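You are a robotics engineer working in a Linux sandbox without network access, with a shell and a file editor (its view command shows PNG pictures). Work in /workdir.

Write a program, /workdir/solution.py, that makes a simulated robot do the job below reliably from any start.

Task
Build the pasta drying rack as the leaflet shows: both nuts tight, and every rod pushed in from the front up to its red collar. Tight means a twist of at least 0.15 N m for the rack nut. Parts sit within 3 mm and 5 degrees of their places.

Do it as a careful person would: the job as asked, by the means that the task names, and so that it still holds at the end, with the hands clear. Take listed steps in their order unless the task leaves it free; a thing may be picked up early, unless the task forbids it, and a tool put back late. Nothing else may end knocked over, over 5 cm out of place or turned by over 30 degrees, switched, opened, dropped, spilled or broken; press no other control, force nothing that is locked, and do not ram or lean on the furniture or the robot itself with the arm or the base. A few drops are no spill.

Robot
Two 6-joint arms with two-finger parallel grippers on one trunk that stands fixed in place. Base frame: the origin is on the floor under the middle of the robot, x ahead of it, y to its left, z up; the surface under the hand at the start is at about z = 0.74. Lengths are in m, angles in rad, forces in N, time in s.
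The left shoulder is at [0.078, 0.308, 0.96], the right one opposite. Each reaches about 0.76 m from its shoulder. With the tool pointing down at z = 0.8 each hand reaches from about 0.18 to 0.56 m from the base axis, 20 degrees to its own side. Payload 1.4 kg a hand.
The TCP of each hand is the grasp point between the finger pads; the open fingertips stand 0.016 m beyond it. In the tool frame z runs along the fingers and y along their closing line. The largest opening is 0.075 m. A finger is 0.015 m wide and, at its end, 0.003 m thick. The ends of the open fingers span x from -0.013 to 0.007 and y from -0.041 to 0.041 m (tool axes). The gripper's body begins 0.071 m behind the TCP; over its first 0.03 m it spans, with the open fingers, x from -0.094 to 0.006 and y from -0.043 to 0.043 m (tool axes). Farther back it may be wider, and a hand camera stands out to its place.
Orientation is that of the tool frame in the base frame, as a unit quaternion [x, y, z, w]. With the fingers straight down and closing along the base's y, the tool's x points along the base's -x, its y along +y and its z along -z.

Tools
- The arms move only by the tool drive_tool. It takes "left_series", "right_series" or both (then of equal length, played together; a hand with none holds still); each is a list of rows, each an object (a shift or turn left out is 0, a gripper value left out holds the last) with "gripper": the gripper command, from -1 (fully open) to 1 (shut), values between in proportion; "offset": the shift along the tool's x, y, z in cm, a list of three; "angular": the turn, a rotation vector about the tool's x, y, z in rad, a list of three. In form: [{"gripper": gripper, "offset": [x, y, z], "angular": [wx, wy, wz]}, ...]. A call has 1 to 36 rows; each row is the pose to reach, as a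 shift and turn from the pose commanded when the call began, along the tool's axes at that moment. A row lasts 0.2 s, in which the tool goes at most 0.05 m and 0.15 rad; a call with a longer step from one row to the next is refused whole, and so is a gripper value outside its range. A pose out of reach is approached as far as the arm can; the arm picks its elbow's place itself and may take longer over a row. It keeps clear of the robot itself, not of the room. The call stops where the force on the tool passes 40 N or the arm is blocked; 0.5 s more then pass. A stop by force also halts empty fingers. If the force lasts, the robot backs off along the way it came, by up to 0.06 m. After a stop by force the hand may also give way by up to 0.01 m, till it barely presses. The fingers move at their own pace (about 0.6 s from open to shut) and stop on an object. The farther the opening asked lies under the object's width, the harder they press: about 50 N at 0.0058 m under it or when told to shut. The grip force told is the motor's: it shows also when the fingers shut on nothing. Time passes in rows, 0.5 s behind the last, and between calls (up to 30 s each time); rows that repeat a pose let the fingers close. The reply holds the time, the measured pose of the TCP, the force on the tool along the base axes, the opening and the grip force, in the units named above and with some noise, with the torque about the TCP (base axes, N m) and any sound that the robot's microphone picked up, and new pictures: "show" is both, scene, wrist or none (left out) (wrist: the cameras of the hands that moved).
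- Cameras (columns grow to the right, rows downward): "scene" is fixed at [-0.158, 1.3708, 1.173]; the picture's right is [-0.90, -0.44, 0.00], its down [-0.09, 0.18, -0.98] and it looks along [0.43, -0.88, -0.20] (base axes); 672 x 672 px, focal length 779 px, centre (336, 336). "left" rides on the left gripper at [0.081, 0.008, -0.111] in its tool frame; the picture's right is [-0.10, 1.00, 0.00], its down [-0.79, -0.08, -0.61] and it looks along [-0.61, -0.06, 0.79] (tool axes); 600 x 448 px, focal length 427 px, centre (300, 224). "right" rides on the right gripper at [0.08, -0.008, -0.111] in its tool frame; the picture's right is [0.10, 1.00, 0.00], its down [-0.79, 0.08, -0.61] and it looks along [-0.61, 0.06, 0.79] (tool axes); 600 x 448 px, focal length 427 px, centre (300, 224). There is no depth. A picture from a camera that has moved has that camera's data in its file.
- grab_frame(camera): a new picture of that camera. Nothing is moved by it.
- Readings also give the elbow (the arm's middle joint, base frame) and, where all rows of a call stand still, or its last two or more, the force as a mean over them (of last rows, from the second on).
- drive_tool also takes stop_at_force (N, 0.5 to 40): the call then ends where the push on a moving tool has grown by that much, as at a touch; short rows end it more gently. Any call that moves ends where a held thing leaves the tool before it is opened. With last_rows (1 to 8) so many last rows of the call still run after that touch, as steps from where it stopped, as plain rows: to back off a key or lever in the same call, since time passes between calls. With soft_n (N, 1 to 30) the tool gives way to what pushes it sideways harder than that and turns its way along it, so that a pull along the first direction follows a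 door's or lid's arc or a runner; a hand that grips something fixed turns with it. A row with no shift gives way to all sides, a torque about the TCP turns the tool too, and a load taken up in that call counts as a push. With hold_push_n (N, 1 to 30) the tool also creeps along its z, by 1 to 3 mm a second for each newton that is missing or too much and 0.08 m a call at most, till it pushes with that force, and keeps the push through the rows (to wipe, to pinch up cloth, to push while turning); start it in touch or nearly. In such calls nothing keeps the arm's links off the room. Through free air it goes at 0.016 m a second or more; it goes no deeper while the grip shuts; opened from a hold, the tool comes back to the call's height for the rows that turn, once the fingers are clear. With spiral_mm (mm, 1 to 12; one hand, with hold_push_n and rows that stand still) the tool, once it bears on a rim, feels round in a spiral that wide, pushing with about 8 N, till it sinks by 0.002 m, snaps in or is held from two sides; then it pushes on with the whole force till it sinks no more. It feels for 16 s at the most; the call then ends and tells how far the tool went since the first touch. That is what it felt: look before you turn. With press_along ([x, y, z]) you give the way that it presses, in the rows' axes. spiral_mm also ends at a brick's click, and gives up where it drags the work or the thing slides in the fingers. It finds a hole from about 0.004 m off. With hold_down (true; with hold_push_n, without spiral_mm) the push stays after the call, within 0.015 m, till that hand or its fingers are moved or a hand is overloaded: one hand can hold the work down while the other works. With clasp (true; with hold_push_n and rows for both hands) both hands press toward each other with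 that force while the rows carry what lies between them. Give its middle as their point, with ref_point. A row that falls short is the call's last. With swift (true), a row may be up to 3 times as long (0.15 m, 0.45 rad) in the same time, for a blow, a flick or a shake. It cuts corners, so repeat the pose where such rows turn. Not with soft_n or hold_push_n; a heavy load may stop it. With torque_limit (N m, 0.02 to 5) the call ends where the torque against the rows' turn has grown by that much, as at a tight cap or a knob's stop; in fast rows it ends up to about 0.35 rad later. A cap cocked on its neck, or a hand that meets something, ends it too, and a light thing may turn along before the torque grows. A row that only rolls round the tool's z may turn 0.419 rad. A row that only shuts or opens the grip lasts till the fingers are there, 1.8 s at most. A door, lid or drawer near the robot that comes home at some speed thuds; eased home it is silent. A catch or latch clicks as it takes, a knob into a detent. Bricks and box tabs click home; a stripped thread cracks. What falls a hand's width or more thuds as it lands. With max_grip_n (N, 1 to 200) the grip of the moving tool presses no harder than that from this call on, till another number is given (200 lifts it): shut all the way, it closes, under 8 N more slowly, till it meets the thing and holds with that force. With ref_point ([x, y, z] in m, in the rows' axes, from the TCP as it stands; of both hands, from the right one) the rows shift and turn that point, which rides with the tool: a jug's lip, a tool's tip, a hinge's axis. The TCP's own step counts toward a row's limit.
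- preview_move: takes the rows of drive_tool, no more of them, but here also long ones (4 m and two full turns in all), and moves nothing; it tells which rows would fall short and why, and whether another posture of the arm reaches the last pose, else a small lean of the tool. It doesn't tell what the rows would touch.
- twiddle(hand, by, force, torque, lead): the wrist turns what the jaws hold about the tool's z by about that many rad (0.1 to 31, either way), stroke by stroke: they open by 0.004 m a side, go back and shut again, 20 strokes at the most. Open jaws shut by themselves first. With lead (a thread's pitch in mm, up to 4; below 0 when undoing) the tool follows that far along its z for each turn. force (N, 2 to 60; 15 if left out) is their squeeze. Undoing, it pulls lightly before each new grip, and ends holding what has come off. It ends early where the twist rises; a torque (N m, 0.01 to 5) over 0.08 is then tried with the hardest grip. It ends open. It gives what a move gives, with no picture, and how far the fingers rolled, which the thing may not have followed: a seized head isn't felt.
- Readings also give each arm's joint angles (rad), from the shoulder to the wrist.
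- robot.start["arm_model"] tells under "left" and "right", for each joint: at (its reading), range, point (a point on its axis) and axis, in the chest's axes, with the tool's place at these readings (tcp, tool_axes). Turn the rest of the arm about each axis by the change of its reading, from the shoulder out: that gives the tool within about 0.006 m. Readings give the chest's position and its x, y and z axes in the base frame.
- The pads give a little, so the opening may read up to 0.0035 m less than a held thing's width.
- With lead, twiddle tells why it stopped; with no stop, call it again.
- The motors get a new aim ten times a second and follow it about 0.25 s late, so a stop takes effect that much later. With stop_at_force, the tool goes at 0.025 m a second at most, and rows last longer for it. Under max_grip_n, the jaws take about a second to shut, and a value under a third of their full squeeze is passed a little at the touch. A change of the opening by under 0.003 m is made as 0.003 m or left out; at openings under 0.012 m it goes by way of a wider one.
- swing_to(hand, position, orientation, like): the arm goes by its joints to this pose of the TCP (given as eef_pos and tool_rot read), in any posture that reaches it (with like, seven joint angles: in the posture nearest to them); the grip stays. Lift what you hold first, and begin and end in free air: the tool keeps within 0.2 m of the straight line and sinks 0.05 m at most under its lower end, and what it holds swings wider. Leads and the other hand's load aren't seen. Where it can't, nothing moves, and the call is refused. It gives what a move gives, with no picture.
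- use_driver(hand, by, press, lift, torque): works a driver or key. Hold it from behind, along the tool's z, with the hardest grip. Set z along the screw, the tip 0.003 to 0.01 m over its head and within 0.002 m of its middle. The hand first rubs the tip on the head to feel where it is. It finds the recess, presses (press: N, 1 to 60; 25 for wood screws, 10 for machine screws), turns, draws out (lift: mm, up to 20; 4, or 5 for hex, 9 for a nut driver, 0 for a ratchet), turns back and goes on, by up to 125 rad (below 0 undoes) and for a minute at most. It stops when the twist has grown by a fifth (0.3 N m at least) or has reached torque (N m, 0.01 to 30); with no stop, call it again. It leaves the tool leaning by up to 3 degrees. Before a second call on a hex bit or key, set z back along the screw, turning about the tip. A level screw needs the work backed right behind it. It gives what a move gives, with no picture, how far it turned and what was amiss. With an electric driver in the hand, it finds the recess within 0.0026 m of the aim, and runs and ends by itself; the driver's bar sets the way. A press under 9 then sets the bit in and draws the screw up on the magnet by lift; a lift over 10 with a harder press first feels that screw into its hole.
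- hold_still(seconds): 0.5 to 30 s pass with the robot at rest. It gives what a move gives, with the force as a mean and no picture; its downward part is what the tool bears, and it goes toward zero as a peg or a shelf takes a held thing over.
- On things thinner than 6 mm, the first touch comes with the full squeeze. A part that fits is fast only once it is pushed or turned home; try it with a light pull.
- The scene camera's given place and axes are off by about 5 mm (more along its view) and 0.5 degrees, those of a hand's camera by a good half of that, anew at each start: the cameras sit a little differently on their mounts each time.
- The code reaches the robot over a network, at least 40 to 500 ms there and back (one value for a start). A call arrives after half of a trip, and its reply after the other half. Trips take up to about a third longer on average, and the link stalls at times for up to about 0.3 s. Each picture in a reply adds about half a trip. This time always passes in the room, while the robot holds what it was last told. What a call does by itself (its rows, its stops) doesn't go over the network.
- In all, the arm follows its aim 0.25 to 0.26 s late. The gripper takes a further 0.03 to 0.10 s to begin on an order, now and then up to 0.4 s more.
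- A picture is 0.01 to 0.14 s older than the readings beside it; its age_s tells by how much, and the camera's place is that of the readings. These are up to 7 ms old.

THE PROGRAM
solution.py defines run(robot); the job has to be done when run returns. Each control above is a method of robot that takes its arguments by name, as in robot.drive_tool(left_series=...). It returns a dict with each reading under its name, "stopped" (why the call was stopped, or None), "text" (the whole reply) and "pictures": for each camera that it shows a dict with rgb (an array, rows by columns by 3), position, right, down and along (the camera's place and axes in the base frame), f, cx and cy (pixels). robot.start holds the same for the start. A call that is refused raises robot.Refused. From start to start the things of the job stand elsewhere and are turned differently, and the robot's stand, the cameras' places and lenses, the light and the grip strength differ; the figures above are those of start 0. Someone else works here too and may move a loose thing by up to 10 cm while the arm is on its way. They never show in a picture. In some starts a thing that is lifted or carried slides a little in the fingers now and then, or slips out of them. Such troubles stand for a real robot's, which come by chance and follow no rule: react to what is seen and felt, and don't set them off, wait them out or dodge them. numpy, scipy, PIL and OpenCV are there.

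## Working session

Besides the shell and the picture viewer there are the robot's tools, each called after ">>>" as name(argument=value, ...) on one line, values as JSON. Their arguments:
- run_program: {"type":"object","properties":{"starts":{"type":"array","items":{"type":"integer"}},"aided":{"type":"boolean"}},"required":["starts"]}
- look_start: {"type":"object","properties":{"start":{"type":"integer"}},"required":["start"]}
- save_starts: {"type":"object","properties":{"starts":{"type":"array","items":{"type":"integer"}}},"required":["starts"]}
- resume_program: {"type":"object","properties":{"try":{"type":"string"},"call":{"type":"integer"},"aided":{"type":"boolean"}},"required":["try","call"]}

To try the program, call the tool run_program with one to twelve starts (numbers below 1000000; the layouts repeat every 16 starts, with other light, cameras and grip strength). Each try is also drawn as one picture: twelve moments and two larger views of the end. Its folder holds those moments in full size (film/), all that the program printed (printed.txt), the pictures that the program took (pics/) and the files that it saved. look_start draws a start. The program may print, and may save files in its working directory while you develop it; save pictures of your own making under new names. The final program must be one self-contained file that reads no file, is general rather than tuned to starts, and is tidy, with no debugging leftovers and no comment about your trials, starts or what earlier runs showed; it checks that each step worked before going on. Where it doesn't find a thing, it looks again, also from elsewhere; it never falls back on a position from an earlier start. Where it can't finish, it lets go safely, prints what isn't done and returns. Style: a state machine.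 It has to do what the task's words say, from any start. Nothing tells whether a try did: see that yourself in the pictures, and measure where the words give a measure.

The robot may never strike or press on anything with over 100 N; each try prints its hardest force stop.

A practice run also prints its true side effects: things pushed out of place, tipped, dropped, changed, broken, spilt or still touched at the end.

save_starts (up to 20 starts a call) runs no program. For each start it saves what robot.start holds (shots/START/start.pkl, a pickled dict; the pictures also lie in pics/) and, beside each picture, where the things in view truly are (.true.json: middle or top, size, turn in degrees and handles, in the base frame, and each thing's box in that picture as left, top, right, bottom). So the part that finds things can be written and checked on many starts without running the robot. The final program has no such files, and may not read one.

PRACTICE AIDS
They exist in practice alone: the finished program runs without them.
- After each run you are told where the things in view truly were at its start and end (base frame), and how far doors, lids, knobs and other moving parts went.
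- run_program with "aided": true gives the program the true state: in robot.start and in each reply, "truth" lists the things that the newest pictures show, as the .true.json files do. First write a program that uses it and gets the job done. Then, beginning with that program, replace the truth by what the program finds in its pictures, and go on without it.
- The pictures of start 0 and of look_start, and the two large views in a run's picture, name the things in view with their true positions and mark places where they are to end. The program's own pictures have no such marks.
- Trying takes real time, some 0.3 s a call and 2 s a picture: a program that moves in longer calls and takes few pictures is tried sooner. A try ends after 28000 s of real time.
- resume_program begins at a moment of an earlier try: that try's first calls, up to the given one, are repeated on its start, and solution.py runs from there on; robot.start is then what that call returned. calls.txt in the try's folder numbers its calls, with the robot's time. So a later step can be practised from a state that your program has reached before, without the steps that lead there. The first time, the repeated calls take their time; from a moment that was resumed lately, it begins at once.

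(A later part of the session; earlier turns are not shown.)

```bash
cd /workdir; cat src/60_skills.py
```

```text
# ---------------------------------------------------------------- grips

# frame: the tool's pose in the part's axes; width: of the part there; opening: of the fingers on the way in.
Grip = namedtuple("Grip", "frame width opening cost")
BACK, LIFT = pose((0, 0, -0.05)), 0.036 * EZ


def grips_of(kind):
    """The ways to hold a part, each for one of its symmetric poses. The dear ones are for parts that have fallen."""
    if kind == "post":
        spots = [(POST_LENGTH - 0.02, 35, 0), (POST_LENGTH - 0.018, 25, 0.2), (POST_LENGTH - 0.025, 47, 0.2),
                 (POST_LENGTH - 0.03, 62, 0.6), (POST_LENGTH - 0.04, 80, 1.2), (0.12, 70, 1.5), (0.09, 90, 2),
                 (0.08, 115, 2.5), (0.05, 90, 3), (0.1, -90, 3), (0.12, -65, 3), (0.08, -115, 3)]
        return [Grip(pose(height * EZ, hand_axes(0, pitch * DEG)) @ pose(-shallow * EZ), POST_SIDE, 0.06 - 2 * shallow,
                     cost + 200 * shallow) for height, pitch, cost in spots for shallow in (0, 0.008)[:1 + (cost > 0.5)]]
    if kind == "beam":
        level = [Grip(pose(place * EX, hand_axes((yaw - 90) * DEG, np.pi / 2, roll * DEG)) @ pose(-shallow * EZ),
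                      BEAM_SIZE[2], 0.06, abs(yaw) / 100 + 20 * abs(place) + 400 * shallow)
                 for place in (0, -0.038, 0.038) for yaw in (0, -15, 15, -30, 30) for roll in (-90, 90)
                 for shallow in (0, 0.006)[:1 + (abs(yaw) < 20)]]
        above = [Grip(pose(rotation=turn(tip * DEG * EX))
                      @ pose((place, 0, 0.007 + abs(lean) / 15000 + abs(tip) / 2700), hand_axes(0, lean * DEG)),
                      BEAM_SIZE[1], 0.048 if tip else 0.06, abs(lean - 10) / 40 + abs(tip) / 8 + 6 * abs(place))
                 for place in (-0.065, 0.04) for lean in (15, 0, 30, -15) for tip in (0, -12, 12, -22, 22)]
        return level + above
    if kind == "nut":
        return [Grip(pose((0, 0, 0.012), hand_axes(0, pitch * DEG)) @ pose((0.002, 0, -0.0095)), 2 * NUT_RADIUS, 0.045,
                     abs(pitch - 22) / 30 + 3 * (abs(pitch) > 45))
                for pitch in (0, 12, 25, 32, 38, 58, 70, 90, 120, -60, -90, -130, 180)]
    return [Grip(pose((place, 0, height), hand_axes(0, pitch * DEG)), 2 * ROD_RADIUS, 0.021, abs(pitch - 30) / 30 + cost)
            for place, height, cost in ((-0.042, 0.005, 0), (0.05, 0.005, 1.5), (-0.042, 0.0115, 2), (0.05, 0.0135, 3.5),
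                                        (-0.085, 0.0115, 4)) for pitch in (30, 15, 42, 0, -20)]


def clasped(kind, frame):
    """How a part at this pose in the tool's axes lies once the fingers have shut: square between them."""
    axis = frame[:3, LONG_AXIS[kind]]
    normal = unit(EY - axis * axis[1])
    if kind in ("post", "beam"):
        normal = max(np.vstack([frame[:3, :3].T, -frame[:3, :3].T]), key=lambda face: face[1])
    pivot = frame[:3, 3] - axis * (axis @ frame[:3, 3])
    return shifted(turned(frame, unit(cross(normal, EY)) * np.arccos(min(1, normal[1])), pivot), -pivot[1] * EY)


def symmetries_of(kind):
    if kind == "beam":
        return [pose(rotation=turn(np.pi * axis)) for axis in (0 * EX, EZ, EX, EY)]
    axis, count = {"post": (EZ, 4), "nut": (EZ, 18), "rod": (EX, 12)}[kind]
    return [pose(rotation=turn(2 * np.pi * k / count * axis)) for k in range(count)]


def rests_of(kind):
    """The poses in which a part stays on a level top, against a frame on that top."""
    if kind == "post":
        return [pose((-POST_LENGTH / 2, 0, POST_SIDE / 2), turn(np.pi / 2 * EY))]
    if kind == "beam":
        return [pose(BEAM_SIZE[2] / 2 * EZ), pose(BEAM_SIZE[1] / 2 * EZ, turn(np.pi / 2 * EX))]
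    if kind == "nut":
        return [np.eye(4), pose(NUT_RADIUS * EZ, turn(np.pi / 2 * EY)), pose(NUT_HEIGHT * EZ, turn(np.pi * EY))]
    slope = (COLLAR_RADIUS - ROD_RADIUS) / (ROD_HALF - COLLAR_FRONT)
    return [pose((COLLAR_RADIUS + slope * COLLAR_FRONT) * EZ, turn(slope * EY))]


# ---------------------------------------------------------------- moving, looking, taking

# Standard deviations along and about the world's axes or, for a part in a hand, the tool's.
LYING = np.array([0.004, 0.004, 0.0001, 0.0002, 0.0002, 2 * DEG])
STANDING = np.array([0.004, 0.004, 0.0005, 0.005, 0.005, DEG])
SLIDE = np.array([0.0003] * 3 + [0.004] * 3)
SLIP = np.array([0.002, 0.0004, 0.002, 0.005, 0.025, 0.005])
NUDGED = np.array([0.0002, 0.0002, 0, 0, 0, 0.001])
STRAY = np.array([0.006] * 3 + [0.06] * 3)
STILL = np.zeros(6)


class Bench:
    """The skills that the steps of the job are made of."""
    # Poses of the left hand: TCP, then yaw, pitch and roll in degrees. The right hand mirrors them.
    HOME = ((0.25, 0.47, 1.0), 15, 10, 0)
    FIRST_VIEWS = [((0.30, 0.45, 0.98), 10, 10, -60), ((0.30, 0.38, 0.93), 10, 15, 0), ((0.27, 0.30, 0.90), -10, 0, 0),
                   ((0.29, 0.28, 0.945), -40, 50, 0), ((0.33, 0.18, 1.0), -30, 40, 40), ((0.30, 0.12, 1.02), -50, 45, -50),
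                   ((0.28, 0.15, 0.97), -10, 10, 0), ((0.27, 0.30, 0.98), -35, 15, 0)]

    def __init__(self, robot):
        self.robot = robot
        self.world = World(robot)
        self.arms = list(self.world.arms.values())
        self.base, self.beam, self.rest = (self.world.all(kind)[0] for kind in ("base", "beam", "rest"))
        self.posts, self.nuts, self.rods = (self.world.all(kind) for kind in ("post", "nut", "rod"))
        self.homes = {arm: self.posture(arm, self.HOME) for arm in self.arms}
        self.random = np.random.default_rng(0)
        self.first_poses = {}
        self.troubles = 0

    def whim(self):
        """Noise on the costs, so that what has just failed is tried in another way."""
        return self.random.uniform(0, 0.6 * self.troubles)

    # ---- motion

    @staticmethod
    def posture(arm, view, shift=0.0):
        (x, y, z), yaw, pitch, roll = view
        axes = hand_axes(arm.sign * yaw * DEG, pitch * DEG, arm.sign * roll * DEG)
        return arm.solve(shifted(pose((x, arm.sign * y, z), axes), shift))

    def held(self, arm):
        return next((part for part in self.world.known() if part.parent is arm), None)

    def feel_hold(self, arm):
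        part = self.held(arm)
        if part and arm.opening < 0.5 * arm.grip.width:
            self.world.lose(part)
            arm.load = 0
            raise Setback("the %s slipped out of the %s hand" % (part.kind, arm.side))

    def follow(self, arm, path, opening=None, pace=1.0, push=0.0):
        if path is None:
            raise Setback("the %s arm finds no way to a pose" % arm.side)
        stopped = arm.drive(path, opening, pace, push)
        self.feel_hold(arm)
        if stopped:
            raise Setback("the %s arm was stopped: %s" % (arm.side, stopped))

    def travel(self, arm, path, opening):
        """Follows a path through free air, and makes sure of its end."""
        if arm.adrift and not arm.load:
            arm.anchor()
        self.follow(arm, path, opening)
        if np.abs(arm.joints - path[-1]).max() > 0.06:
            dbg('re-anchor', mm(arm.joints - path[-1]))
            arm.anchor()
            self.follow(arm, Space(self.world, arm).route(path[-1]))

    def go(self, arm, joints, opening=None):
        """Goes to a posture by a free way."""
        if joints is None:
            raise Setback("a pose is out of the %s arm's reach" % arm.side)
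        if opening is not None and opening < arm.opening - 0.006:
            arm.set_fingers(opening)
        path = Space(self.world, arm, opening=opening).route(joints)
        if path is None and self.is_idle(arm.partner):
            self.travel(arm.partner, Space(self.world, arm.partner).route(self.homes[arm.partner]), None)
            path = Space(self.world, arm, opening=opening).route(joints)
        self.travel(arm, path, opening)

    def glide(self, arm, *goals, pace=0.6, push=0.0):
        """Goes in straight lines."""
        self.follow(arm, arm.line(goals), pace=pace, push=push)

    def feed(self, arm, goal, way, point, limit, step=0.006):
        """Works the tool to goal along way, pushing harder while it does not get on. Returns what is left."""
        force, left = 0.0, np.inf
        while force <= limit:
            now = (goal[:3, 3] - arm.tool()[:3, 3]) @ way
            dbg('   feed left', mm(now), 'force', force, arm.force)
            if now < 0.0005:
                break
            force += 2.5 if now > left - 0.25 * step else 0
            left = now
            joints = arm.solve(shifted(goal, -way * max(0, left - step)), arm.joints, margin=0.01)
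            if joints is None or arm.lean(joints, force * way, point, 2):
                break
        self.feel_hold(arm)
        return (goal[:3, 3] - arm.tool()[:3, 3]) @ way

    def withdraw(self, arm):
        """Takes a hand that is at work straight back to where it can move freely."""
        goal, arm.retreat = arm.retreat, None
        if goal is not None:
            self.glide(arm, goal, pace=0.5)

    def is_idle(self, arm):
        return self.held(arm) is None and arm.retreat is None

    def park(self, arm):
        if np.abs(arm.joints - self.homes[arm]).max() > 0.1:
            self.go(arm, self.homes[arm], None if self.held(arm) else MAX_OPENING)

    def make_room(self, arm, postures):
        postures = [joints for joints in postures if joints is not None]
        if postures and self.is_idle(arm.partner) and Space(self.world, arm).partner_gap(postures) < 0.03:
            self.park(arm.partner)

    @staticmethod
    def reach(space, tools, least=0.001):
        """A cost for their awkwardness and the postures for a run of tool poses, or None."""
        postures, limits = [], space.arm.limits
        for tool in tools:
            postures.append(space.arm.solve(tool, postures[-1] if postures else None, margin=0.04 + 5 * least))
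            if postures[-1] is None:
                return None
        if not all(space.gap(joints) > least for joints in postures):
            return None
        slack = np.minimum(postures - limits[:, 0], limits[:, 1] - postures).min(0)
        return float(np.maximum(0, [0.3, 0.3, 0.4, 0.25, 0.5, 0.3] - slack).sum() * 4), postures

    def room(self, arm, opening=None, carried=(), ignore=()):
        """The space as it will be with the other arm parked."""
        others = [part for part in self.world.known() if part.is_held()]
        return Space(self.world, arm, list(ignore) + others, list(carried), opening, self.homes[arm.partner])

    def is_clear(self, part, frame, least):
        """Whether a part that lies there is clear of the others, and of the cradles that the rods came in."""
        others = [apply(self.world.where(other), other.cloud) for other in self.world.known() if other is not part]
        others += [apply(shifted(place, side * EY), other.cloud) for other, place in self.first_poses.items()
                   if other.kind == "rod" for side in (-0.018, 0.018)]
        return all(solid.distance(apply(inverse(frame @ solid.frame), np.vstack(others))).min() > least
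                   for solid in part.solids)

    # ---- looking

    def watch(self, arm, target, postures=(), elevation=30, distance=0.22, facing=None):
        """Takes a picture of a place, from the side of facing if that can be, clear of the other arm's postures."""
        world = self.world
        spaces = [Space(world, arm, opening=0.07, partner_at=joints) for joints in [None, *postures]]
        near = heading(arm.points[0] - target)
        wanted = near if facing is None else heading(facing)
        views = itertools.product(near + np.arange(-100, 101, 12.5) * DEG, (10, 22, 35, 50, 65), (0, 0.05, 0.11, 0.19))
        views = sorted(views, key=lambda view: abs(wrap(view[0] - wanted)) * 1.5 + abs(view[1] - elevation) / 20
                       + view[2] / 0.08 + self.whim())
        for apart, (azimuth, rise, farther) in itertools.product((0.039, 0.028), views):
            eye = target + (distance + farther) * (turn(azimuth * EZ) @ turn(-rise * DEG * EY))[:, 0]
            axes = hand_axes(azimuth + np.pi, (62 - rise) * DEG)
            joints = arm.solve(pose(eye - axes @ arm.seat[:3, 3], axes), margin=0.06)
            if joints is None or np.abs(joints - arm.joints).max() < 0.1 or not spaces[0].in_sight(eye, target):
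                continue
            is_free = all(space.gap(joints) > 0.018 and space.partner_gap([joints]) > apart for space in spaces)
            path = is_free and spaces[0].route(joints)
            if path:
                dbg('watch', arm.side, 'off', dg(wrap(azimuth - wanted)), 'rise', rise, farther)
                self.travel(arm, path, 0.07)
                return world.look(arm.side)
        return None

    def track(self, camera, spreads, least=0.45):
        """Looks, allowing that some parts have shifted by their spreads, or by much more if they fit badly."""
        world = self.world
        picture = world.grab(camera)
        for part, spread in spreads.items():
            world.loosen(part, spread)
        world.update(picture)
        for part in spreads:
            if part.seen.is_amiss(least):
                world.recover(picture, part)

    def find_base(self, plan):
        reachable = np.array(list(itertools.product(np.arange(0.25, 0.65, 0.005), np.arange(-0.3, 0.3, 0.005))))
        score, place, yaw = plan.bar(plan.evidence(["brown"], [TABLE + 0.024])[0], *BASE_SIZE[:2], reachable)
        dbg('base', score, place)
        if score < 0.5:
            raise Setback("the base is not to be seen")
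        yaw = np.pi / 2 + wrap(yaw - np.pi / 2, np.pi)
        self.world.put(self.base, flat(*place, TABLE + BASE_SIZE[2] / 2, yaw), LYING * [5, 5, 1, 1, 1, 2])

    def admit(self, kind, guesses, spread, pictures):
        """Puts a missing part at the best of the guesses, if its outline is there and is not that of a known one."""
        world, options = self.world, []
        part = next((part for part in world.all(kind) if part.frame is None), None)
        others = [world.where(other)[:3, 3] for other in world.all(kind) if other.frame is not None]

        def is_new(frame):
            return all(norm(other - frame[:3, 3]) > (0.012 if kind == "rod" else 0.02) for other in others)

        for guess in filter(is_new, guesses) if part else ():
            tally, frame = world.trial(part, guess, spread, pictures)
            dbg('admit', kind, mm(frame[:3, 3]), frame[:3, LONG_AXIS.get(kind, 0)].round(2), tuple(tally))
            if tally.share() > 0.45 and is_new(frame):
                options.append((-tally.score() * tally.share(), frame))
        if options:
            world.put(part, cheapest(options)[1], spread)
        return bool(options)

    def find_parts(self, plan):
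        """Finds the parts as they are laid out: in their holders, or on the table."""
        missing = {part.kind for part in self.world.parts if part.frame is None}
        if "post" in missing:
            layers = plan.evidence(["wood"], TABLE + np.array([0.04, 0.065, 0.09, 0.13, 0.17]))
            for a, b in itertools.combinations(plan.spots((layers.min(0) + layers.mean(0)) / 2, 0.012, 0.2)[:4], 2):
< truncated lines 282-321 >
...in pictures if picture.camera == arm.side])
        self.find_base(Map(pictures))
        world.calibrate(pictures, 60)
        for widest in (15, 8):
            self.find_parts(Map(pictures))
            world.calibrate(pictures, widest)
        return pictures

    def explore(self, pictures, around, count):
        """Adds pictures of the least seen places on the table near around, and yields after each."""
        places = np.array(list(itertools.product((0.2, 0.31, 0.42, 0.53, 0.62), np.arange(-0.55, 0.56, 0.11))))
        remote = np.linalg.norm(places[:, None] - np.array(around)[:, :2], axis=2).min(1) / 0.2
        for _ in range(count):
            best = np.argmin(Map(pictures).views(places) + remote)
            remote[best] += 1
            for arm in sorted(filter(self.is_idle, self.arms), key=lambda arm: -arm.sign * places[best, 1]):
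                picture = self.watch(arm, np.r_[places[best], TABLE], elevation=65, distance=0.3)
                if picture:
                    pictures.append(picture)
                    yield
                    break

    def inspect(self, place, distance):
        """Pictures of a place from several sides."""
        pictures = []
        for arm in sorted(filter(self.is_idle, self.arms), key=lambda arm: norm(arm.points[0] - place)):
            if len(pictures) < 3:
                self.park(arm.partner)
                for swing, elevation in ((-50, 45), (50, 45), (0, 65))[:3 - len(pictures)]:
                    facing = turn(swing * DEG * EZ) @ (arm.points[0] - place)
                    pictures += filter(None, [self.watch(arm, place, (), elevation, distance, facing)])
        return pictures

    def hunt(self, part):
        """Seeks a part that has been moved or has fallen, and may lie any way. Returns whether it was found."""
        world, pictures, tried = self.world, [self.world.look("scene")], []
        known = [solid.corners(world.where(other)) for other in world.known() if other.kind in MASS
                 and (other.kind == "nut") == (part.kind == "nut") for solid in other.solids]
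        last = [] if part.last_pose is None else [part.last_pose]
        spread = STRAY * ([0.7, 0.7, 0.7, 3, 3, 3] if part.kind == "nut" else 1)

        def middle(frame):
            return apply(frame, part.cloud.mean(0))

        for _ in self.explore(pictures, [middle(frame) for frame in last or [world.where(self.base)]], 14):
            places = [middle(guesses[0]) for guesses in Map(pictures, known).leads(part.kind)]
            places = [place for place in list(map(middle, last)) * part.haunts + places
                      if all(norm(place - other) > 0.04 for other in tried)]
            if places:
                tried.append(places[0])
                pictures += self.inspect(places[0], 0.2 if part.kind == "nut" else 0.28)
                near = [guess for guesses in Map(pictures, known).leads(part.kind) for guess in guesses
                        if norm(middle(guess) - places[0]) < 0.1]
                if self.admit(part.kind, near + last * part.haunts, spread, pictures[1:]):
                    world.cover = world.fit(pictures[1:], [part], world.cover, False, worth=0.1)
                    world.absorb()
                    return True
        return False

    # ---- taking and laying down

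    def pick_options(self, part, frame, choices):
        """Those of the choices (cost, arm, grip) in which a part at frame can be taken, best first."""
        options, spaces = [], {}
        for cost, arm, grip in ranked(choices):
            if len(options) >= 4 and cost > ranked(options)[3][0]:
                break
            if (arm, grip.opening) not in spaces:
                spaces[arm, grip.opening] = self.room(arm, grip.opening, ignore=[part])
                spaces[arm, grip.opening].add(part, frame)
            for symmetry in symmetries_of(part.kind):
                tool = frame @ symmetry @ grip.frame
                if tool[2, 2] > 0.1 or (part.kind != "beam" and abs(tool[2, 1]) > 0.3):
                    continue
                found = self.reach(spaces[arm, grip.opening], [tool, tool @ BACK])
                if found and arm.solve(shifted(tool, LIFT), found[1][0]) is not None:
                    options.append((cost + found[0] + self.whim(), arm, grip, symmetry))
        return ranked(options)

    def meet(self, giver, between):
        """A pose of the giver's tool, easy on both arms, with the other tool at between from it."""
        arms = giver, giver.partner
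        place = self.random.uniform((0.27, -0.12, 0.88), (0.45, 0.12, 1.15))
        easy = np.concatenate([(0.6 * arm.sign, 0, 1.9, 0, np.pi / 2, 0) for arm in arms])
        easy += self.random.normal(0, 1, 12) * np.tile([0.2, 0.2, 0.2, 0.5, 0.4, 0.9], 2)
        joints, weights = easy.copy(), np.r_[[100] * 3, [30] * 3, [12] * 3, np.tile([1, 0.5, 1, 1, 1.5, 0.7], 2)]
        for _ in range(12):
            (first, *screws), (second, *others) = arms[0].nominal(joints[:6]), arms[1].nominal(joints[6:])
            goal = first @ between
            own, other = (np.hstack([cross(axes, frame[:3, 3] - points), axes]).T
                          for frame, (points, axes) in ((goal, screws), (second, others)))
            slopes = np.vstack([np.hstack([-own, other]), np.hstack([0 * own, other])[:3], np.eye(12)])
            miss = np.r_[difference(goal, second), place - second[:3, 3], easy - joints]
            step = np.linalg.lstsq(slopes * weights[:, None], miss * weights, rcond=None)[0]
            joints += step / max(1, np.abs(step).max() / 0.6)
        return arms[0].nominal(joints[:6])[0]

    def plan_hand_over(self, giver, tool, grip_frame, part, choices):
        """Cost, a posture of the giver, whose tool is now so turned, and the grip and symmetry in which the
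        other hand can take the part there in one of the choices. None if there is none."""
        taker, options = giver.partner, []
        pairs = [(cost, grip, symmetry, inverse(grip_frame) @ symmetry @ grip.frame)
                 for cost, arm, grip in ranked(choices) if arm is taker for symmetry in symmetries_of(part.kind)]
        pairs = [pair for pair in pairs if giver.hand_gap(pair[3], pair[1].opening) > 0.012]
        carrying = self.room(giver, carried=[(part, inverse(grip_frame))], opening=0.06)
        for count in range(600 if pairs else 0):
            if len(options) >= 8 or (options and count > 150):
                break
            cost, grip, symmetry, between = pairs[int(len(pairs) * self.random.random() ** 2)]
            meeting = self.meet(giver, between)
            given = self.reach(carrying, [meeting, meeting @ BACK], 0.008)
            if given and carrying.gap(given[1][0]) > 0.02:
                space = Space(self.world, taker, [part], [], grip.opening, given[1][0])
                space.add(part, meeting @ inverse(grip_frame))
                taken = self.reach(space, [meeting @ between, meeting @ between @ BACK], 0.002)
                if taken:
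                    swing = norm(difference(meeting, tool)[3:])
                    options.append((cost + given[0] + taken[0] + swing, given[1][0], grip, symmetry))
        dbg('hand-over options', len(pairs), len(options), count if pairs else None, [round(o[0], 2) for o in options])
        return cheapest(options)

    def confirm(self, arm, part):
        """Looks at a part that is about to be taken; it may have been moved."""
        in_hand = part.is_held()
        self.track(arm.side, {part: np.array([1, 1, 1, 5, 5, 5] if in_hand else [1, 1, 0, 0, 0, 5]) * 0.0005})
        dbg('confirm', part.kind, tuple(part.seen))
        if part.seen.is_amiss(0.25):
            if not in_hand:
                self.world.lose(part)
            raise Setback("the %s is not where it was" % part.kind)

    def grasp(self, arm, part, grip, symmetry):
        """Shuts a hand on a part; the other hand lets go if it holds it."""
        world = self.world
        world.relabel(part, symmetry)

        def goal():
            return world.where(part) @ grip.frame

        postures = [arm.solve(goal() @ BACK), arm.solve(goal())]
        self.make_room(arm, postures)
        self.go(arm, postures[0], grip.opening)
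        self.confirm(arm, part)
        arm.grip, arm.retreat = grip, goal() @ BACK
        self.glide(arm, goal() @ pose((0, 0, -0.025)))
        self.confirm(arm, part)
        self.glide(arm, goal() @ pose((0, 0, -0.015)), goal(), pace=0.4)
        arm.settle(goal(), close=0.0013, square=0.03, tries=3)
        width = arm.set_fingers(0)
        dbg('grasp', part.kind, arm.side, 'width', mm(width), 'miss', mm((inverse(goal()) @ arm.tool())[:3, 3]))
        if not -0.005 < width - grip.width < 0.009:
            raise Setback("the %s hand did not get hold of the %s" % (arm.side, part.kind))
        giver, tool = part.parent, arm.tool()
        world.put(part, tool @ clasped(part.kind, inverse(tool) @ world.where(part)), [0.0012] * 3 + [0.02] * 3, arm)
        arm.load, arm.retreat = MASS[part.kind], None
        if isinstance(giver, Arm):
            self.let_go(giver)

    def check_hold(self, arm):
        """Finds how the held part lies in the fingers now."""
        self.feel_hold(arm)
        part = self.held(arm)
        self.track(arm.side, {part: SLIP}, 0.75)
        if part.seen.is_amiss():
            self.track("scene", {part: SLIP})
        if part.seen.is_amiss() and self.is_idle(arm.partner):
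            if self.watch(arm.partner, self.world.where(part)[:3, 3], distance=0.3):
                self.track(arm.partner.side, {part: SLIP})
        if part.seen.is_amiss():
            raise Setback("the %s is not to be made out in the hand" % part.kind)

    def let_go(self, arm, retreat=None):
        arm.load, arm.retreat = 0, arm.tool() @ BACK if retreat is None else retreat
        arm.set_fingers(arm.grip.opening)
        self.withdraw(arm)

    def pick_up(self, part, finals, every):
        """Lifts a part in one of the final grips, or else in the one from which it is best handed over."""
        frame = self.world.where(part)
        option, hand_over = cheapest(self.pick_options(part, frame, finals)), None
        if option is None:
            options = [option for arm in self.arms for option in
                       self.pick_options(part, frame, [choice for choice in every if choice[1] is arm])[:2]]
            if not options:
                raise Setback("the %s is out of reach" % part.kind)
            plans = [self.plan_hand_over(arm, frame @ symmetry @ grip.frame,
                                         inverse(clasped(part.kind, inverse(grip.frame))), part, finals)
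                     for _, arm, grip, symmetry in options]
            option, hand_over = min(zip(options, plans), key=lambda pair: pair[0][0] + (pair[1] or [100])[0])
        cost, arm, grip, symmetry = option
        dbg('pick', part.kind, arm.side, 'cost %.2f' % cost, mm(grip.frame[:3, 3]), dg(np.arccos(-grip.frame[2, 2])))
        self.grasp(arm, part, grip, symmetry)
        arm.retreat = shifted(arm.tool(), LIFT)
        self.withdraw(arm)
        self.check_hold(arm)
        return hand_over

    def lay_down(self, arm, choices=()):
        """Lays the held part on a free spot among the others, where it is best taken in one of the choices."""
        world, part, options = self.world, self.held(arm), []
        space = self.room(arm, arm.grip.opening)
        places = np.array([frame[:3, 3] for frame in self.first_poses.values()])
        poses = [rest @ symmetry for rest in rests_of(part.kind) for symmetry in symmetries_of(part.kind)]
        poses = [frame for frame in poses if (frame @ inverse(part.frame))[2, 2] < -0.4]
        for _ in range(2000 if poses else 0):
            x, y, _ = self.random.dirichlet([0.1] * len(places)) @ places
            frame = flat(x, y, TABLE, self.random.uniform(-np.pi, np.pi)) @ poses[self.random.integers(len(poses))]
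            tool = frame @ inverse(part.frame)
            tips = np.vstack([apply(finger, hull.points) for finger, hull in arm.hand(tool, arm.grip.opening)])
            rise = max(0, TABLE + 0.003 - tips[:, 2].min())
            tool = shifted(tool, rise * EZ)
            found = (rise < 0.01 and self.is_clear(part, frame, 0.03)
                     and self.reach(space, [shifted(tool, 0.04 * EZ), tool, tool @ BACK], -0.003))
            if found:
                cost = found[0] + 100 * rise + (cheapest(self.pick_options(part, frame, choices)) or [100])[0]
                options.append((cost, found[1], frame, rise))
            if len(options) >= 16:
                break
        if not options:
            raise Setback("there is no room to lay the %s down" % part.kind)
        cost, postures, frame, rise = cheapest(options)
        dbg('lay down', part.kind, mm(frame[:3, 3]), frame[:3, LONG_AXIS[part.kind]].round(2), cost, mm(rise))
        self.make_room(arm, postures)
        self.go(arm, postures[0])
        self.check_hold(arm)
        arm.retreat, goal = arm.tool(), shifted(frame, rise * EZ) @ inverse(part.frame)
        self.glide(arm, shifted(goal, 0.006 * EZ), pace=0.4)
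        self.feed(arm, shifted(goal, -0.001 * EZ), -EZ, None, 2.5, 0.004)
        arm.relax()
        world.put(part, frame, LYING * [1, 1, 1, 1, 1, 3])
        self.let_go(arm)
        self.track(arm.side, {part: STILL})

    def fetch(self, part, plan):
        """Gets a part into a grip for which plan(arm, grip, least gap) finds a way to put it in, passing it
        from hand to hand or laying it down if need be. Returns the arm and that way."""
        every = [(grip.cost, arm, grip) for arm in self.arms for grip in grips_of(part.kind)]
        finals = [(cost + way[0], arm, grip) for cost, arm, grip in every for way in [plan(arm, grip, 0.003)] if way]
        if not finals:
            raise Setback("neither arm can bring the %s to its place" % part.kind)
        for _ in range(6):
            hand_over = None if part.is_held() else self.pick_up(part, finals, every)
            arm, grip_frame = part.parent, inverse(part.frame)
            way = plan(arm, arm.grip._replace(frame=grip_frame), -0.002)
            if way:
                return arm, way
            hand_over = (hand_over or self.plan_hand_over(arm, arm.tool(), grip_frame, part, finals)
                         or self.plan_hand_over(arm, arm.tool(), grip_frame, part, every))
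            if hand_over is None:
                self.lay_down(arm, finals + [(20 + cost, *choice) for cost, *choice in every])
                continue
            self.make_room(arm, hand_over[1:2])
            self.go(arm, hand_over[1])
            self.check_hold(arm)
            self.track("scene", {part: STILL})
            self.grasp(arm.partner, part, *hand_over[2:])
            self.check_hold(arm.partner)
        raise Setback("no grip on the %s lets it be put in" % part.kind)
```

```bash
cd /workdir; sed -n 1,330p src/70_job.py
```

```text
# ---------------------------------------------------------------- the job

class Job(Bench):
    """The leaflet's steps as a state machine. A state does one piece of work and checks it; the next state
    follows from what is then known to be done. A setback leads to RECOVER, too many of them to STOP."""
    MOST_TROUBLES, MOST_SETBACKS = 7, 40
    ROLLS = [pose(rotation=turn(roll * DEG * EX)) for roll in (0, -15, 15, -30, 30)]

    def __init__(self, robot):
        super().__init__(robot)
        self.setbacks = 0
        self.shifted = self.checked = False

    def run(self, state="SURVEY"):
        states = {"SURVEY": self.survey, "SEARCH": self.search, "SHIFT": self.shift_base,
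                  "POST": self.fit_post, "BEAM": self.fit_beam, "NUT": self.fit_nut, "TIGHTEN": self.tighten,
                  "ROD": self.fit_rod, "PRESS": self.press_rod, "CHECK": self.check, "RECOVER": self.recover}
        while state not in ("DONE", "STOP"):
            dbg('=====', state, 'call', self.robot.n, 't', self.robot.clock); self._state = state; dump_job(self, 'c%d' % self.robot.n)
            try:
                states[state]()
            except (Setback, self.robot.Refused) as setback:
                print("%s: %s" % (state, setback))
                dbg('!!!!! SETBACK', state, setback, 'call', self.robot.n)
                self.troubles, self.setbacks = self.troubles + 1, self.setbacks + 1
                state = "RECOVER" if self.troubles < self.MOST_TROUBLES and self.setbacks < self.MOST_SETBACKS else "STOP"
            else:
                self.troubles *= state in ("RECOVER", "SEARCH")
                state = self.next_state()
        self.finish()

    def next_state(self):
        def in_work(parts, hosts):
            return any(part.parent in hosts and not part.placed for part in parts)

        def left(parts):
            return not all(part.placed for part in parts)

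        due = {"SURVEY": not self.first_poses, "SEARCH": self.missing(), "SHIFT": not self.shifted,
               "POST": left(self.posts), "BEAM": left([self.beam]),
               "TIGHTEN": in_work(self.nuts, self.posts), "NUT": left(self.nuts),
               "PRESS": in_work(self.rods, [self.beam]), "ROD": left(self.rods), "CHECK": not self.checked}
        return next((state for state, is_due in due.items() if is_due), "DONE")

    # ---- finding the parts, and setbacks

    def survey(self):
        pictures, frame = self.first_look(), self.world.where(self.base)
        around = apply(frame, [(end * 0.33, out, 0) for end in (-1, 1) for out in (-0.04, 0.13)])
        for _ in self.explore(pictures, around, 14 * bool(self.missing())):
            self.find_parts(Map(pictures))
            if not self.missing():
                break
        self.first_poses = {part: self.world.where(part) for part in self.world.known()}

    def search(self):
        """Finds a lost part again. A nut on a stud and a rod in a hole belong to the rack."""
        world, part = self.world, self.missing()[0]
        if not self.hunt(part):
            self.troubles += 2
            raise Setback("a %s is not to be found" % part.kind)
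        frame = world.where(part)
        dbg('found', part.kind, mm(apply(frame, part.cloud.mean(0))), frame[:3, LONG_AXIS[part.kind]].round(2))
        for post in self.posts if part.kind == "nut" and self.beam.placed else ():
            x, y, z = (frame - self.nut_seat(post))[:3, 3]
            if np.hypot(x, y) < 0.004 and -0.004 < z < THREAD + 0.003 and frame[2, 2] > 0.8:
                world.put(part, shifted(self.nut_seat(post), max(0, z) * EZ), SLIDE * [1, 1, 3, 1, 1, 0], post)
        if self.hole_of(part) is not None:
            world.put(part, frame, SLIDE * 3, self.beam)

    def free(self, arm):
        """Takes a hand away from its work. A rod that stays in its hole is let go of there."""
        arm.read(self.robot.hold_still(seconds=0.5))
        self.feel_hold(arm)
        part = self.held(arm)
        if arm.retreat is not None and not part:
            arm.set_fingers(arm.grip.opening)
        self.withdraw(arm)
        if part and self.hole_of(part) is not None:
            self.leave_rod(arm, self.hole_of(part), self.rod_out(arm, self.hole_of(part)))

    def recover(self):
        """Gets the hands clear, and makes sure of what they hold and of the base."""
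        for arm in sorted(self.arms, key=self.is_idle, reverse=True):
            self.free(arm)
            if self.held(arm):
                self.check_hold(arm)
            else:
                with contextlib.suppress(Setback):
                    self.park(arm)
        if not self.first_poses:
            return
        self.track("scene", {self.base: NUDGED * 3})
        if self.base.seen.is_amiss():
            pictures = [self.world.grab("scene")]
            list(self.explore(pictures, [self.world.where(self.base)[:3, 3]], 6))
            self.find_base(Map(pictures))
            self.world.cover = self.world.fit(pictures, [self.base], self.world.cover, False, worth=0.1)
            self.world.absorb()

    def finish(self):
        for arm in self.arms:
            with contextlib.suppress(Setback, self.robot.Refused):
                self.free(arm)
            with contextlib.suppress(Setback, self.robot.Refused):
                if self.held(arm):
                    self.lay_down(arm)
                self.park(arm)
        undone = [part.kind for part in self.world.parts if part.kind in MASS and not part.placed]
        if undone or not self.checked:
            print("Not done:", ", ".join("%d x %s" % (undone.count(kind), kind) for kind in MASS if kind in undone)
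                  or "the last check")
        else:
            print("The rack is built.")

    # ---- making the base's place workable

    def strain(self, base):
        """By how much a rack on a base at this pose would be too near or too far for the rods, or too far for the nuts."""
        shoulders = np.array([arm.true(arm.joints)[1][0, :2] for arm in self.arms])
        tails = apply(base, [(hole, ROD_STROKE + ROD_HALF + out, 0) for hole in HOLES for out in (0.012, -0.03, -0.07)])
        studs = apply(base, [(end * HALF_SPAN, 0, 0) for end in (-1, 1)])
        near, far = (np.linalg.norm(points[:, None, :2] - shoulders, axis=2).min(1) for points in (tails, studs))
        middle = np.linalg.norm(base[:2, 3] - shoulders, axis=1)
        return float(np.maximum(0, [0.075 - near.min(), far.max() - 0.515, middle.max() - 0.61]).sum())

    def push_options(self, frame, way, length):
        """(cost, arm, tool at the start, tool at the end) for pushing the base by the middle of a side."""
        side = frame[:3, 3] - way * (np.abs(way @ frame[:3, :3]) @ BASE_SIZE / 2) + 0.012 * EZ
        tips = np.vstack([corners((-0.013, -0.003, 0.016), (0.007, 0.003, 0.016)),
                          corners((-0.023, -0.007, 0), (0.007, 0.007, 0))])
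        for arm in self.arms:
            before, after = self.room(arm, 0), self.room(arm, 0, ignore=[self.base])
            for yaw, pitch in itertools.product((0, -30, 30, -60, 60), (0, 12, 25)):
                axes = hand_axes(heading(side - arm.points[0]) + yaw * DEG, pitch * DEG)
                touch = pose(side - way * (tips @ axes.T @ way).max(), axes)
                start, end = shifted(touch, -0.012 * way), shifted(touch, length * way)
                found = self.reach(before, [shifted(start, 0.05 * EZ), start], 0.003), self.reach(after, [end], 0.003)
                if all(found):
                    yield found[0][0] + found[1][0] + abs(yaw) / 100 - pitch / 50, arm, start, end

    def shift_base(self):
        """Pushes the base a little if the rack could not be built where it lies."""
        frame, options = self.world.where(self.base), []
        self.shifted = True
        dbg('strain', mm(self.strain(frame)))
        for way, length in itertools.product([sign * axis for sign in (-1, 1) for axis in frame[:3, :2].T], (0.015, 0.025, 0.033)):
            goal = shifted(frame, length * way)
            if self.strain(goal) < self.strain(frame) - 0.003 and self.is_clear(self.base, goal, 0.008):
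                options += [(1000 * self.strain(goal) + 50 * length + cost, way, *rest)
                            for cost, *rest in self.push_options(frame, way, length)]
        if not options:
            return
        _, way, arm, start, end = cheapest(options)
        dbg('shift', way, arm.side, mm(start[:3, 3]), mm(end[:3, 3]))
        above = shifted(start, 0.05 * EZ)
        self.make_room(arm, [arm.solve(above), arm.solve(end)])
        self.go(arm, arm.solve(above), 0)
        arm.grip, arm.retreat = Grip(None, 0, 0, 0), above
        self.glide(arm, start, pace=0.4)
        arm.settle(start, close=0.002, square=0.03, tries=2)
        left = self.feed(arm, end, way, None, 20, 0.008)
        self.glide(arm, shifted(arm.tool(), -0.012 * way), pace=0.4)
        self.withdraw(arm)
        length = (end[:3, 3] - start[:3, 3]) @ way - 0.012
        self.world.put(self.base, shifted(frame, max(0, length - left) * way), LYING * [2, 2, 1, 1, 1, 1])
        self.track(arm.side, {self.base: STILL})
        self.track("scene", {self.base: STILL})
        self.watch(arm, self.world.where(self.base)[:3, 3], elevation=60, distance=0.33)
        dbg('shifted by', mm(difference(self.world.where(self.base), frame)), 'strain', mm(self.strain(self.world.where(self.base))))

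    # ---- what the insertions share

    def choose(self, parts, key):
        """The part in a hand, else the loose one for which key is least."""
        loose = [part for part in parts if not part.placed]
        return min(loose, key=lambda part: (not part.is_held(), key(self.world.where(part)[:3, 3])))

    def seating(self, arm, grip, least, part, seat, away, turns=(np.eye(4),)):
        """Cost, postures and turn of the easiest way to bring a part from away to its seat and draw back, or None."""
        empty = self.room(arm, grip.opening, ignore=[part])
        loaded = self.room(arm, grip.width, [(part, inverse(grip.frame))])
        ways = []
        for symmetry in turns:
            tool = seat @ symmetry @ grip.frame
            found = self.reach(empty, [shifted(tool, away), shifted(tool, away / 2), tool, tool @ BACK], least)
            if found and loaded.gap(found[1][0]) > least:
                ways.append((found[0] + norm(rotvec(symmetry[:3, :3])) * (part.kind == "rod"), found[1], symmetry))
        return cheapest(ways)

    def present(self, arm, host, postures, points, elevation, facings):
        """Takes the held part to the first posture. There the other hand and the room's camera look at
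        the points till the part's place against its host is sure."""
        world, part = self.world, self.held(arm)
        planned = inverse(part.frame)
        self.make_room(arm, postures)
        self.go(arm, postures[0])
        self.check_hold(arm)
        slip = difference(inverse(part.frame), planned)
        if norm(slip[:3]) > 0.008 or norm(slip[3:]) > 6 * DEG:
            raise Setback("the %s has shifted in the hand" % part.kind)
        arm.retreat = arm.tool()
        self.track("scene", {host: SLIDE * [1, 1, 0, 0, 0, 0], self.base: NUDGED, part: SLIDE})
        if self.base.seen.is_amiss():
            raise Setback("the base is not where it was")
        for count, facing in enumerate(facings):
            doubts = [norm(world.doubt(part, host, point)[:3]) for point in points]
            dbg('doubts', mm(doubts))
            if count and max(doubts) < 0.0008:
                break
            if any(self.watch(arm.partner, points[i], postures, elevation, facing=facing) for i in np.argsort(doubts)[::-1]):
                if part.seen.is_amiss(0.7):
                    self.track(arm.partner.side, {part: SLIP}, 0.75)

    def line_up(self, arm, goal, point, miss, within, square=0.012):
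        """Brings the held part to goal() till the other hand sees miss() within bounds."""
        part = self.held(arm)
        for _ in range(4):
            self.glide(arm, goal(), pace=0.3)
            arm.settle(goal(), point, square=square)
            self.track(arm.partner.side, {part: SLIDE / 2}, 0.65)
            dbg('line up', part.kind, mm(miss()))
            if miss() < within or part.seen.is_amiss():
                break
        if miss() > 2.5 * within or part.seen.is_amiss():
            raise Setback("the %s cannot be lined up" % part.kind)

    def lower(self, arm, goal, offsets, height, point, within, force, rest):
        """Lines the held part up at a height over its seat, by its offsets() from there, and works it down
        till less than rest is left. Where it catches it is tried a little to each side. Returns what is left."""
        part, square = self.held(arm), 0.006 if point is None else 0.012
        for aside in 0.0018 * np.array([0 * EX, 0 * EX, EX, -EX, EY, -EY]):
            def miss():
                return np.linalg.norm((offsets() - aside)[:, :2], axis=1).max()

            self.line_up(arm, lambda: shifted(goal(height), aside), point, miss, within, square)
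            for down in (0.003, 0.006, 0.009):
                arm.settle(shifted(goal(height - down), aside), point, close=0.0009, square=square, tries=2)
            left = self.feed(arm, goal(0), -EZ, point, force, 0.004 if part.kind == "nut" else 0.006)
            dbg('lowered', part.kind, mm(aside), 'left', mm(left), mm(miss()))
            if left < rest and miss() < 0.009:
                return left
            self.world.loosen(part, 3 * SLIDE)
            self.world.loosen(self.base, 3 * NUDGED)
        raise Setback("the %s does not go into its place" % part.kind)

    def release(self, arm, frame, spread, host, retreat=None):
        """Lets go of a part that should now be at frame, and measures it. Returns its shift and turn from there."""
        world, part = self.world, self.held(arm)
        world.put(part, frame, STILL, host)
        world.loosen(part, spread, frame)
        meant, tallies = part.frame, []
        self.let_go(arm, retreat)
        for camera in (arm.partner.side, arm.side, "scene"):
            world.loosen(self.base, NUDGED)
            world.look(camera)
            tallies.append(part.seen)
        miss = difference(inverse(meant) @ part.frame, np.eye(4))
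        dbg('released', part.kind, [tuple(t) for t in tallies], mm(miss[:3]), dg(miss[3:]))
        if sum(tallies, UNSEEN).is_amiss(0.35) and max(tally.share() for tally in tallies) < 0.55:
            world.lose(part)
            raise Setback("the %s did not stay in its place" % part.kind)
        return miss

    # ---- posts

    def socket(self, end):
        return self.world.where(self.base) @ pose((end * HALF_SPAN, 0, BASE_SIZE[2] / 2))

    def fit_post(self):
        world = self.world
        taken = [np.sign(post.frame[0, 3]) for post in self.posts if post.placed]
        end = next(end for end in (1, -1) if end not in taken)
        post = self.choose(self.posts, lambda place: norm(place - self.socket(end)[:3, 3]))
        arm, (_, postures, symmetry) = self.fetch(post, lambda *choice: self.seating(
            *choice, post, self.socket(end), 0.035 * EZ, symmetries_of("post")))

        def goal(height):
            return shifted(self.socket(end) @ symmetry, height * EZ) @ inverse(post.frame)

        def offsets():
            return apply(world.where(post), [-TENON_LENGTH * EZ]) - self.socket(end)[:3, 3]

        rim = self.socket(end)[:3, 3]
        sides = apply(self.socket(end), [(-end, 0.3, 0), (-0.3 * end, 1, 0), (-end, -0.5, 0)]) - rim
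        self.present(arm, self.base, postures, [rim + 0.012 * EZ], 35, sides)
        self.lower(arm, goal, offsets, TENON_LENGTH + 0.005, rim, 0.0012, 8, 0.003)
        arm.lean(arm.joints, -12 * EZ, rim)
        arm.relax()
        self.feel_hold(arm)
        off = self.release(arm, self.socket(end) @ symmetry, [0.0004, 0.0004, 0.001, 0.015, 0.015, 0.01], self.base)
        if norm(off[:3]) > 0.002 or norm(off[3:5]) > 3 * DEG:
            raise Setback("the post does not stand right")
        post.placed = True

    # ---- beam

    def beam_seat(self):
        right, left = sorted((apply(self.world.where(post), POST_LENGTH * EZ) for post in self.posts),
                             key=lambda top: top[1])
        return flat(*((left + right) / 2 + BEAM_SIZE[2] / 2 * EZ), heading(left - right))

    def fit_beam(self):
        world, beam = self.world, self.beam
        for arm in filter(self.is_idle, self.arms):
            self.park(arm)
        arm, (_, postures, _) = self.fetch(beam, lambda arm, grip, least: grip.width == BEAM_SIZE[2] and self.seating(
            arm, grip, least, beam, self.beam_seat(), (STUD_LENGTH + 0.018) * EZ))

        def goal(height):
            return shifted(self.beam_seat(), height * EZ) @ inverse(beam.frame)

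        def tips():
            return apply(self.beam_seat(), [(end * HALF_SPAN, 0, STUD_LENGTH - BEAM_SIZE[2] / 2) for end in (-1, 1)])

        def offsets():
            return apply(world.where(beam), [(end * HALF_SPAN, 0, -BEAM_SIZE[2] / 2) for end in (-1, 1)]) - tips()

        self.present(arm, self.base, postures, tips(), 15, [None, -EX, arm.sign * -EY])
        self.lower(arm, goal, offsets, STUD_LENGTH + 0.006, None, 0.0016, 8, 0.003)
        arm.relax()
        self.feel_hold(arm)
        off = self.release(arm, self.beam_seat(), [0.001, 0.001, 0.001, 0.01, 0.005, 0.004], self.base)
        if off[2] + abs(off[4]) * HALF_SPAN > 0.0025:
            raise Setback("the beam does not lie on the posts")
        for post in self.posts:
            world.put(post, world.where(post), [0.0005, 0.0005, 0.0003, 0.003, 0.003, 0.01], beam)
        beam.placed = True
```

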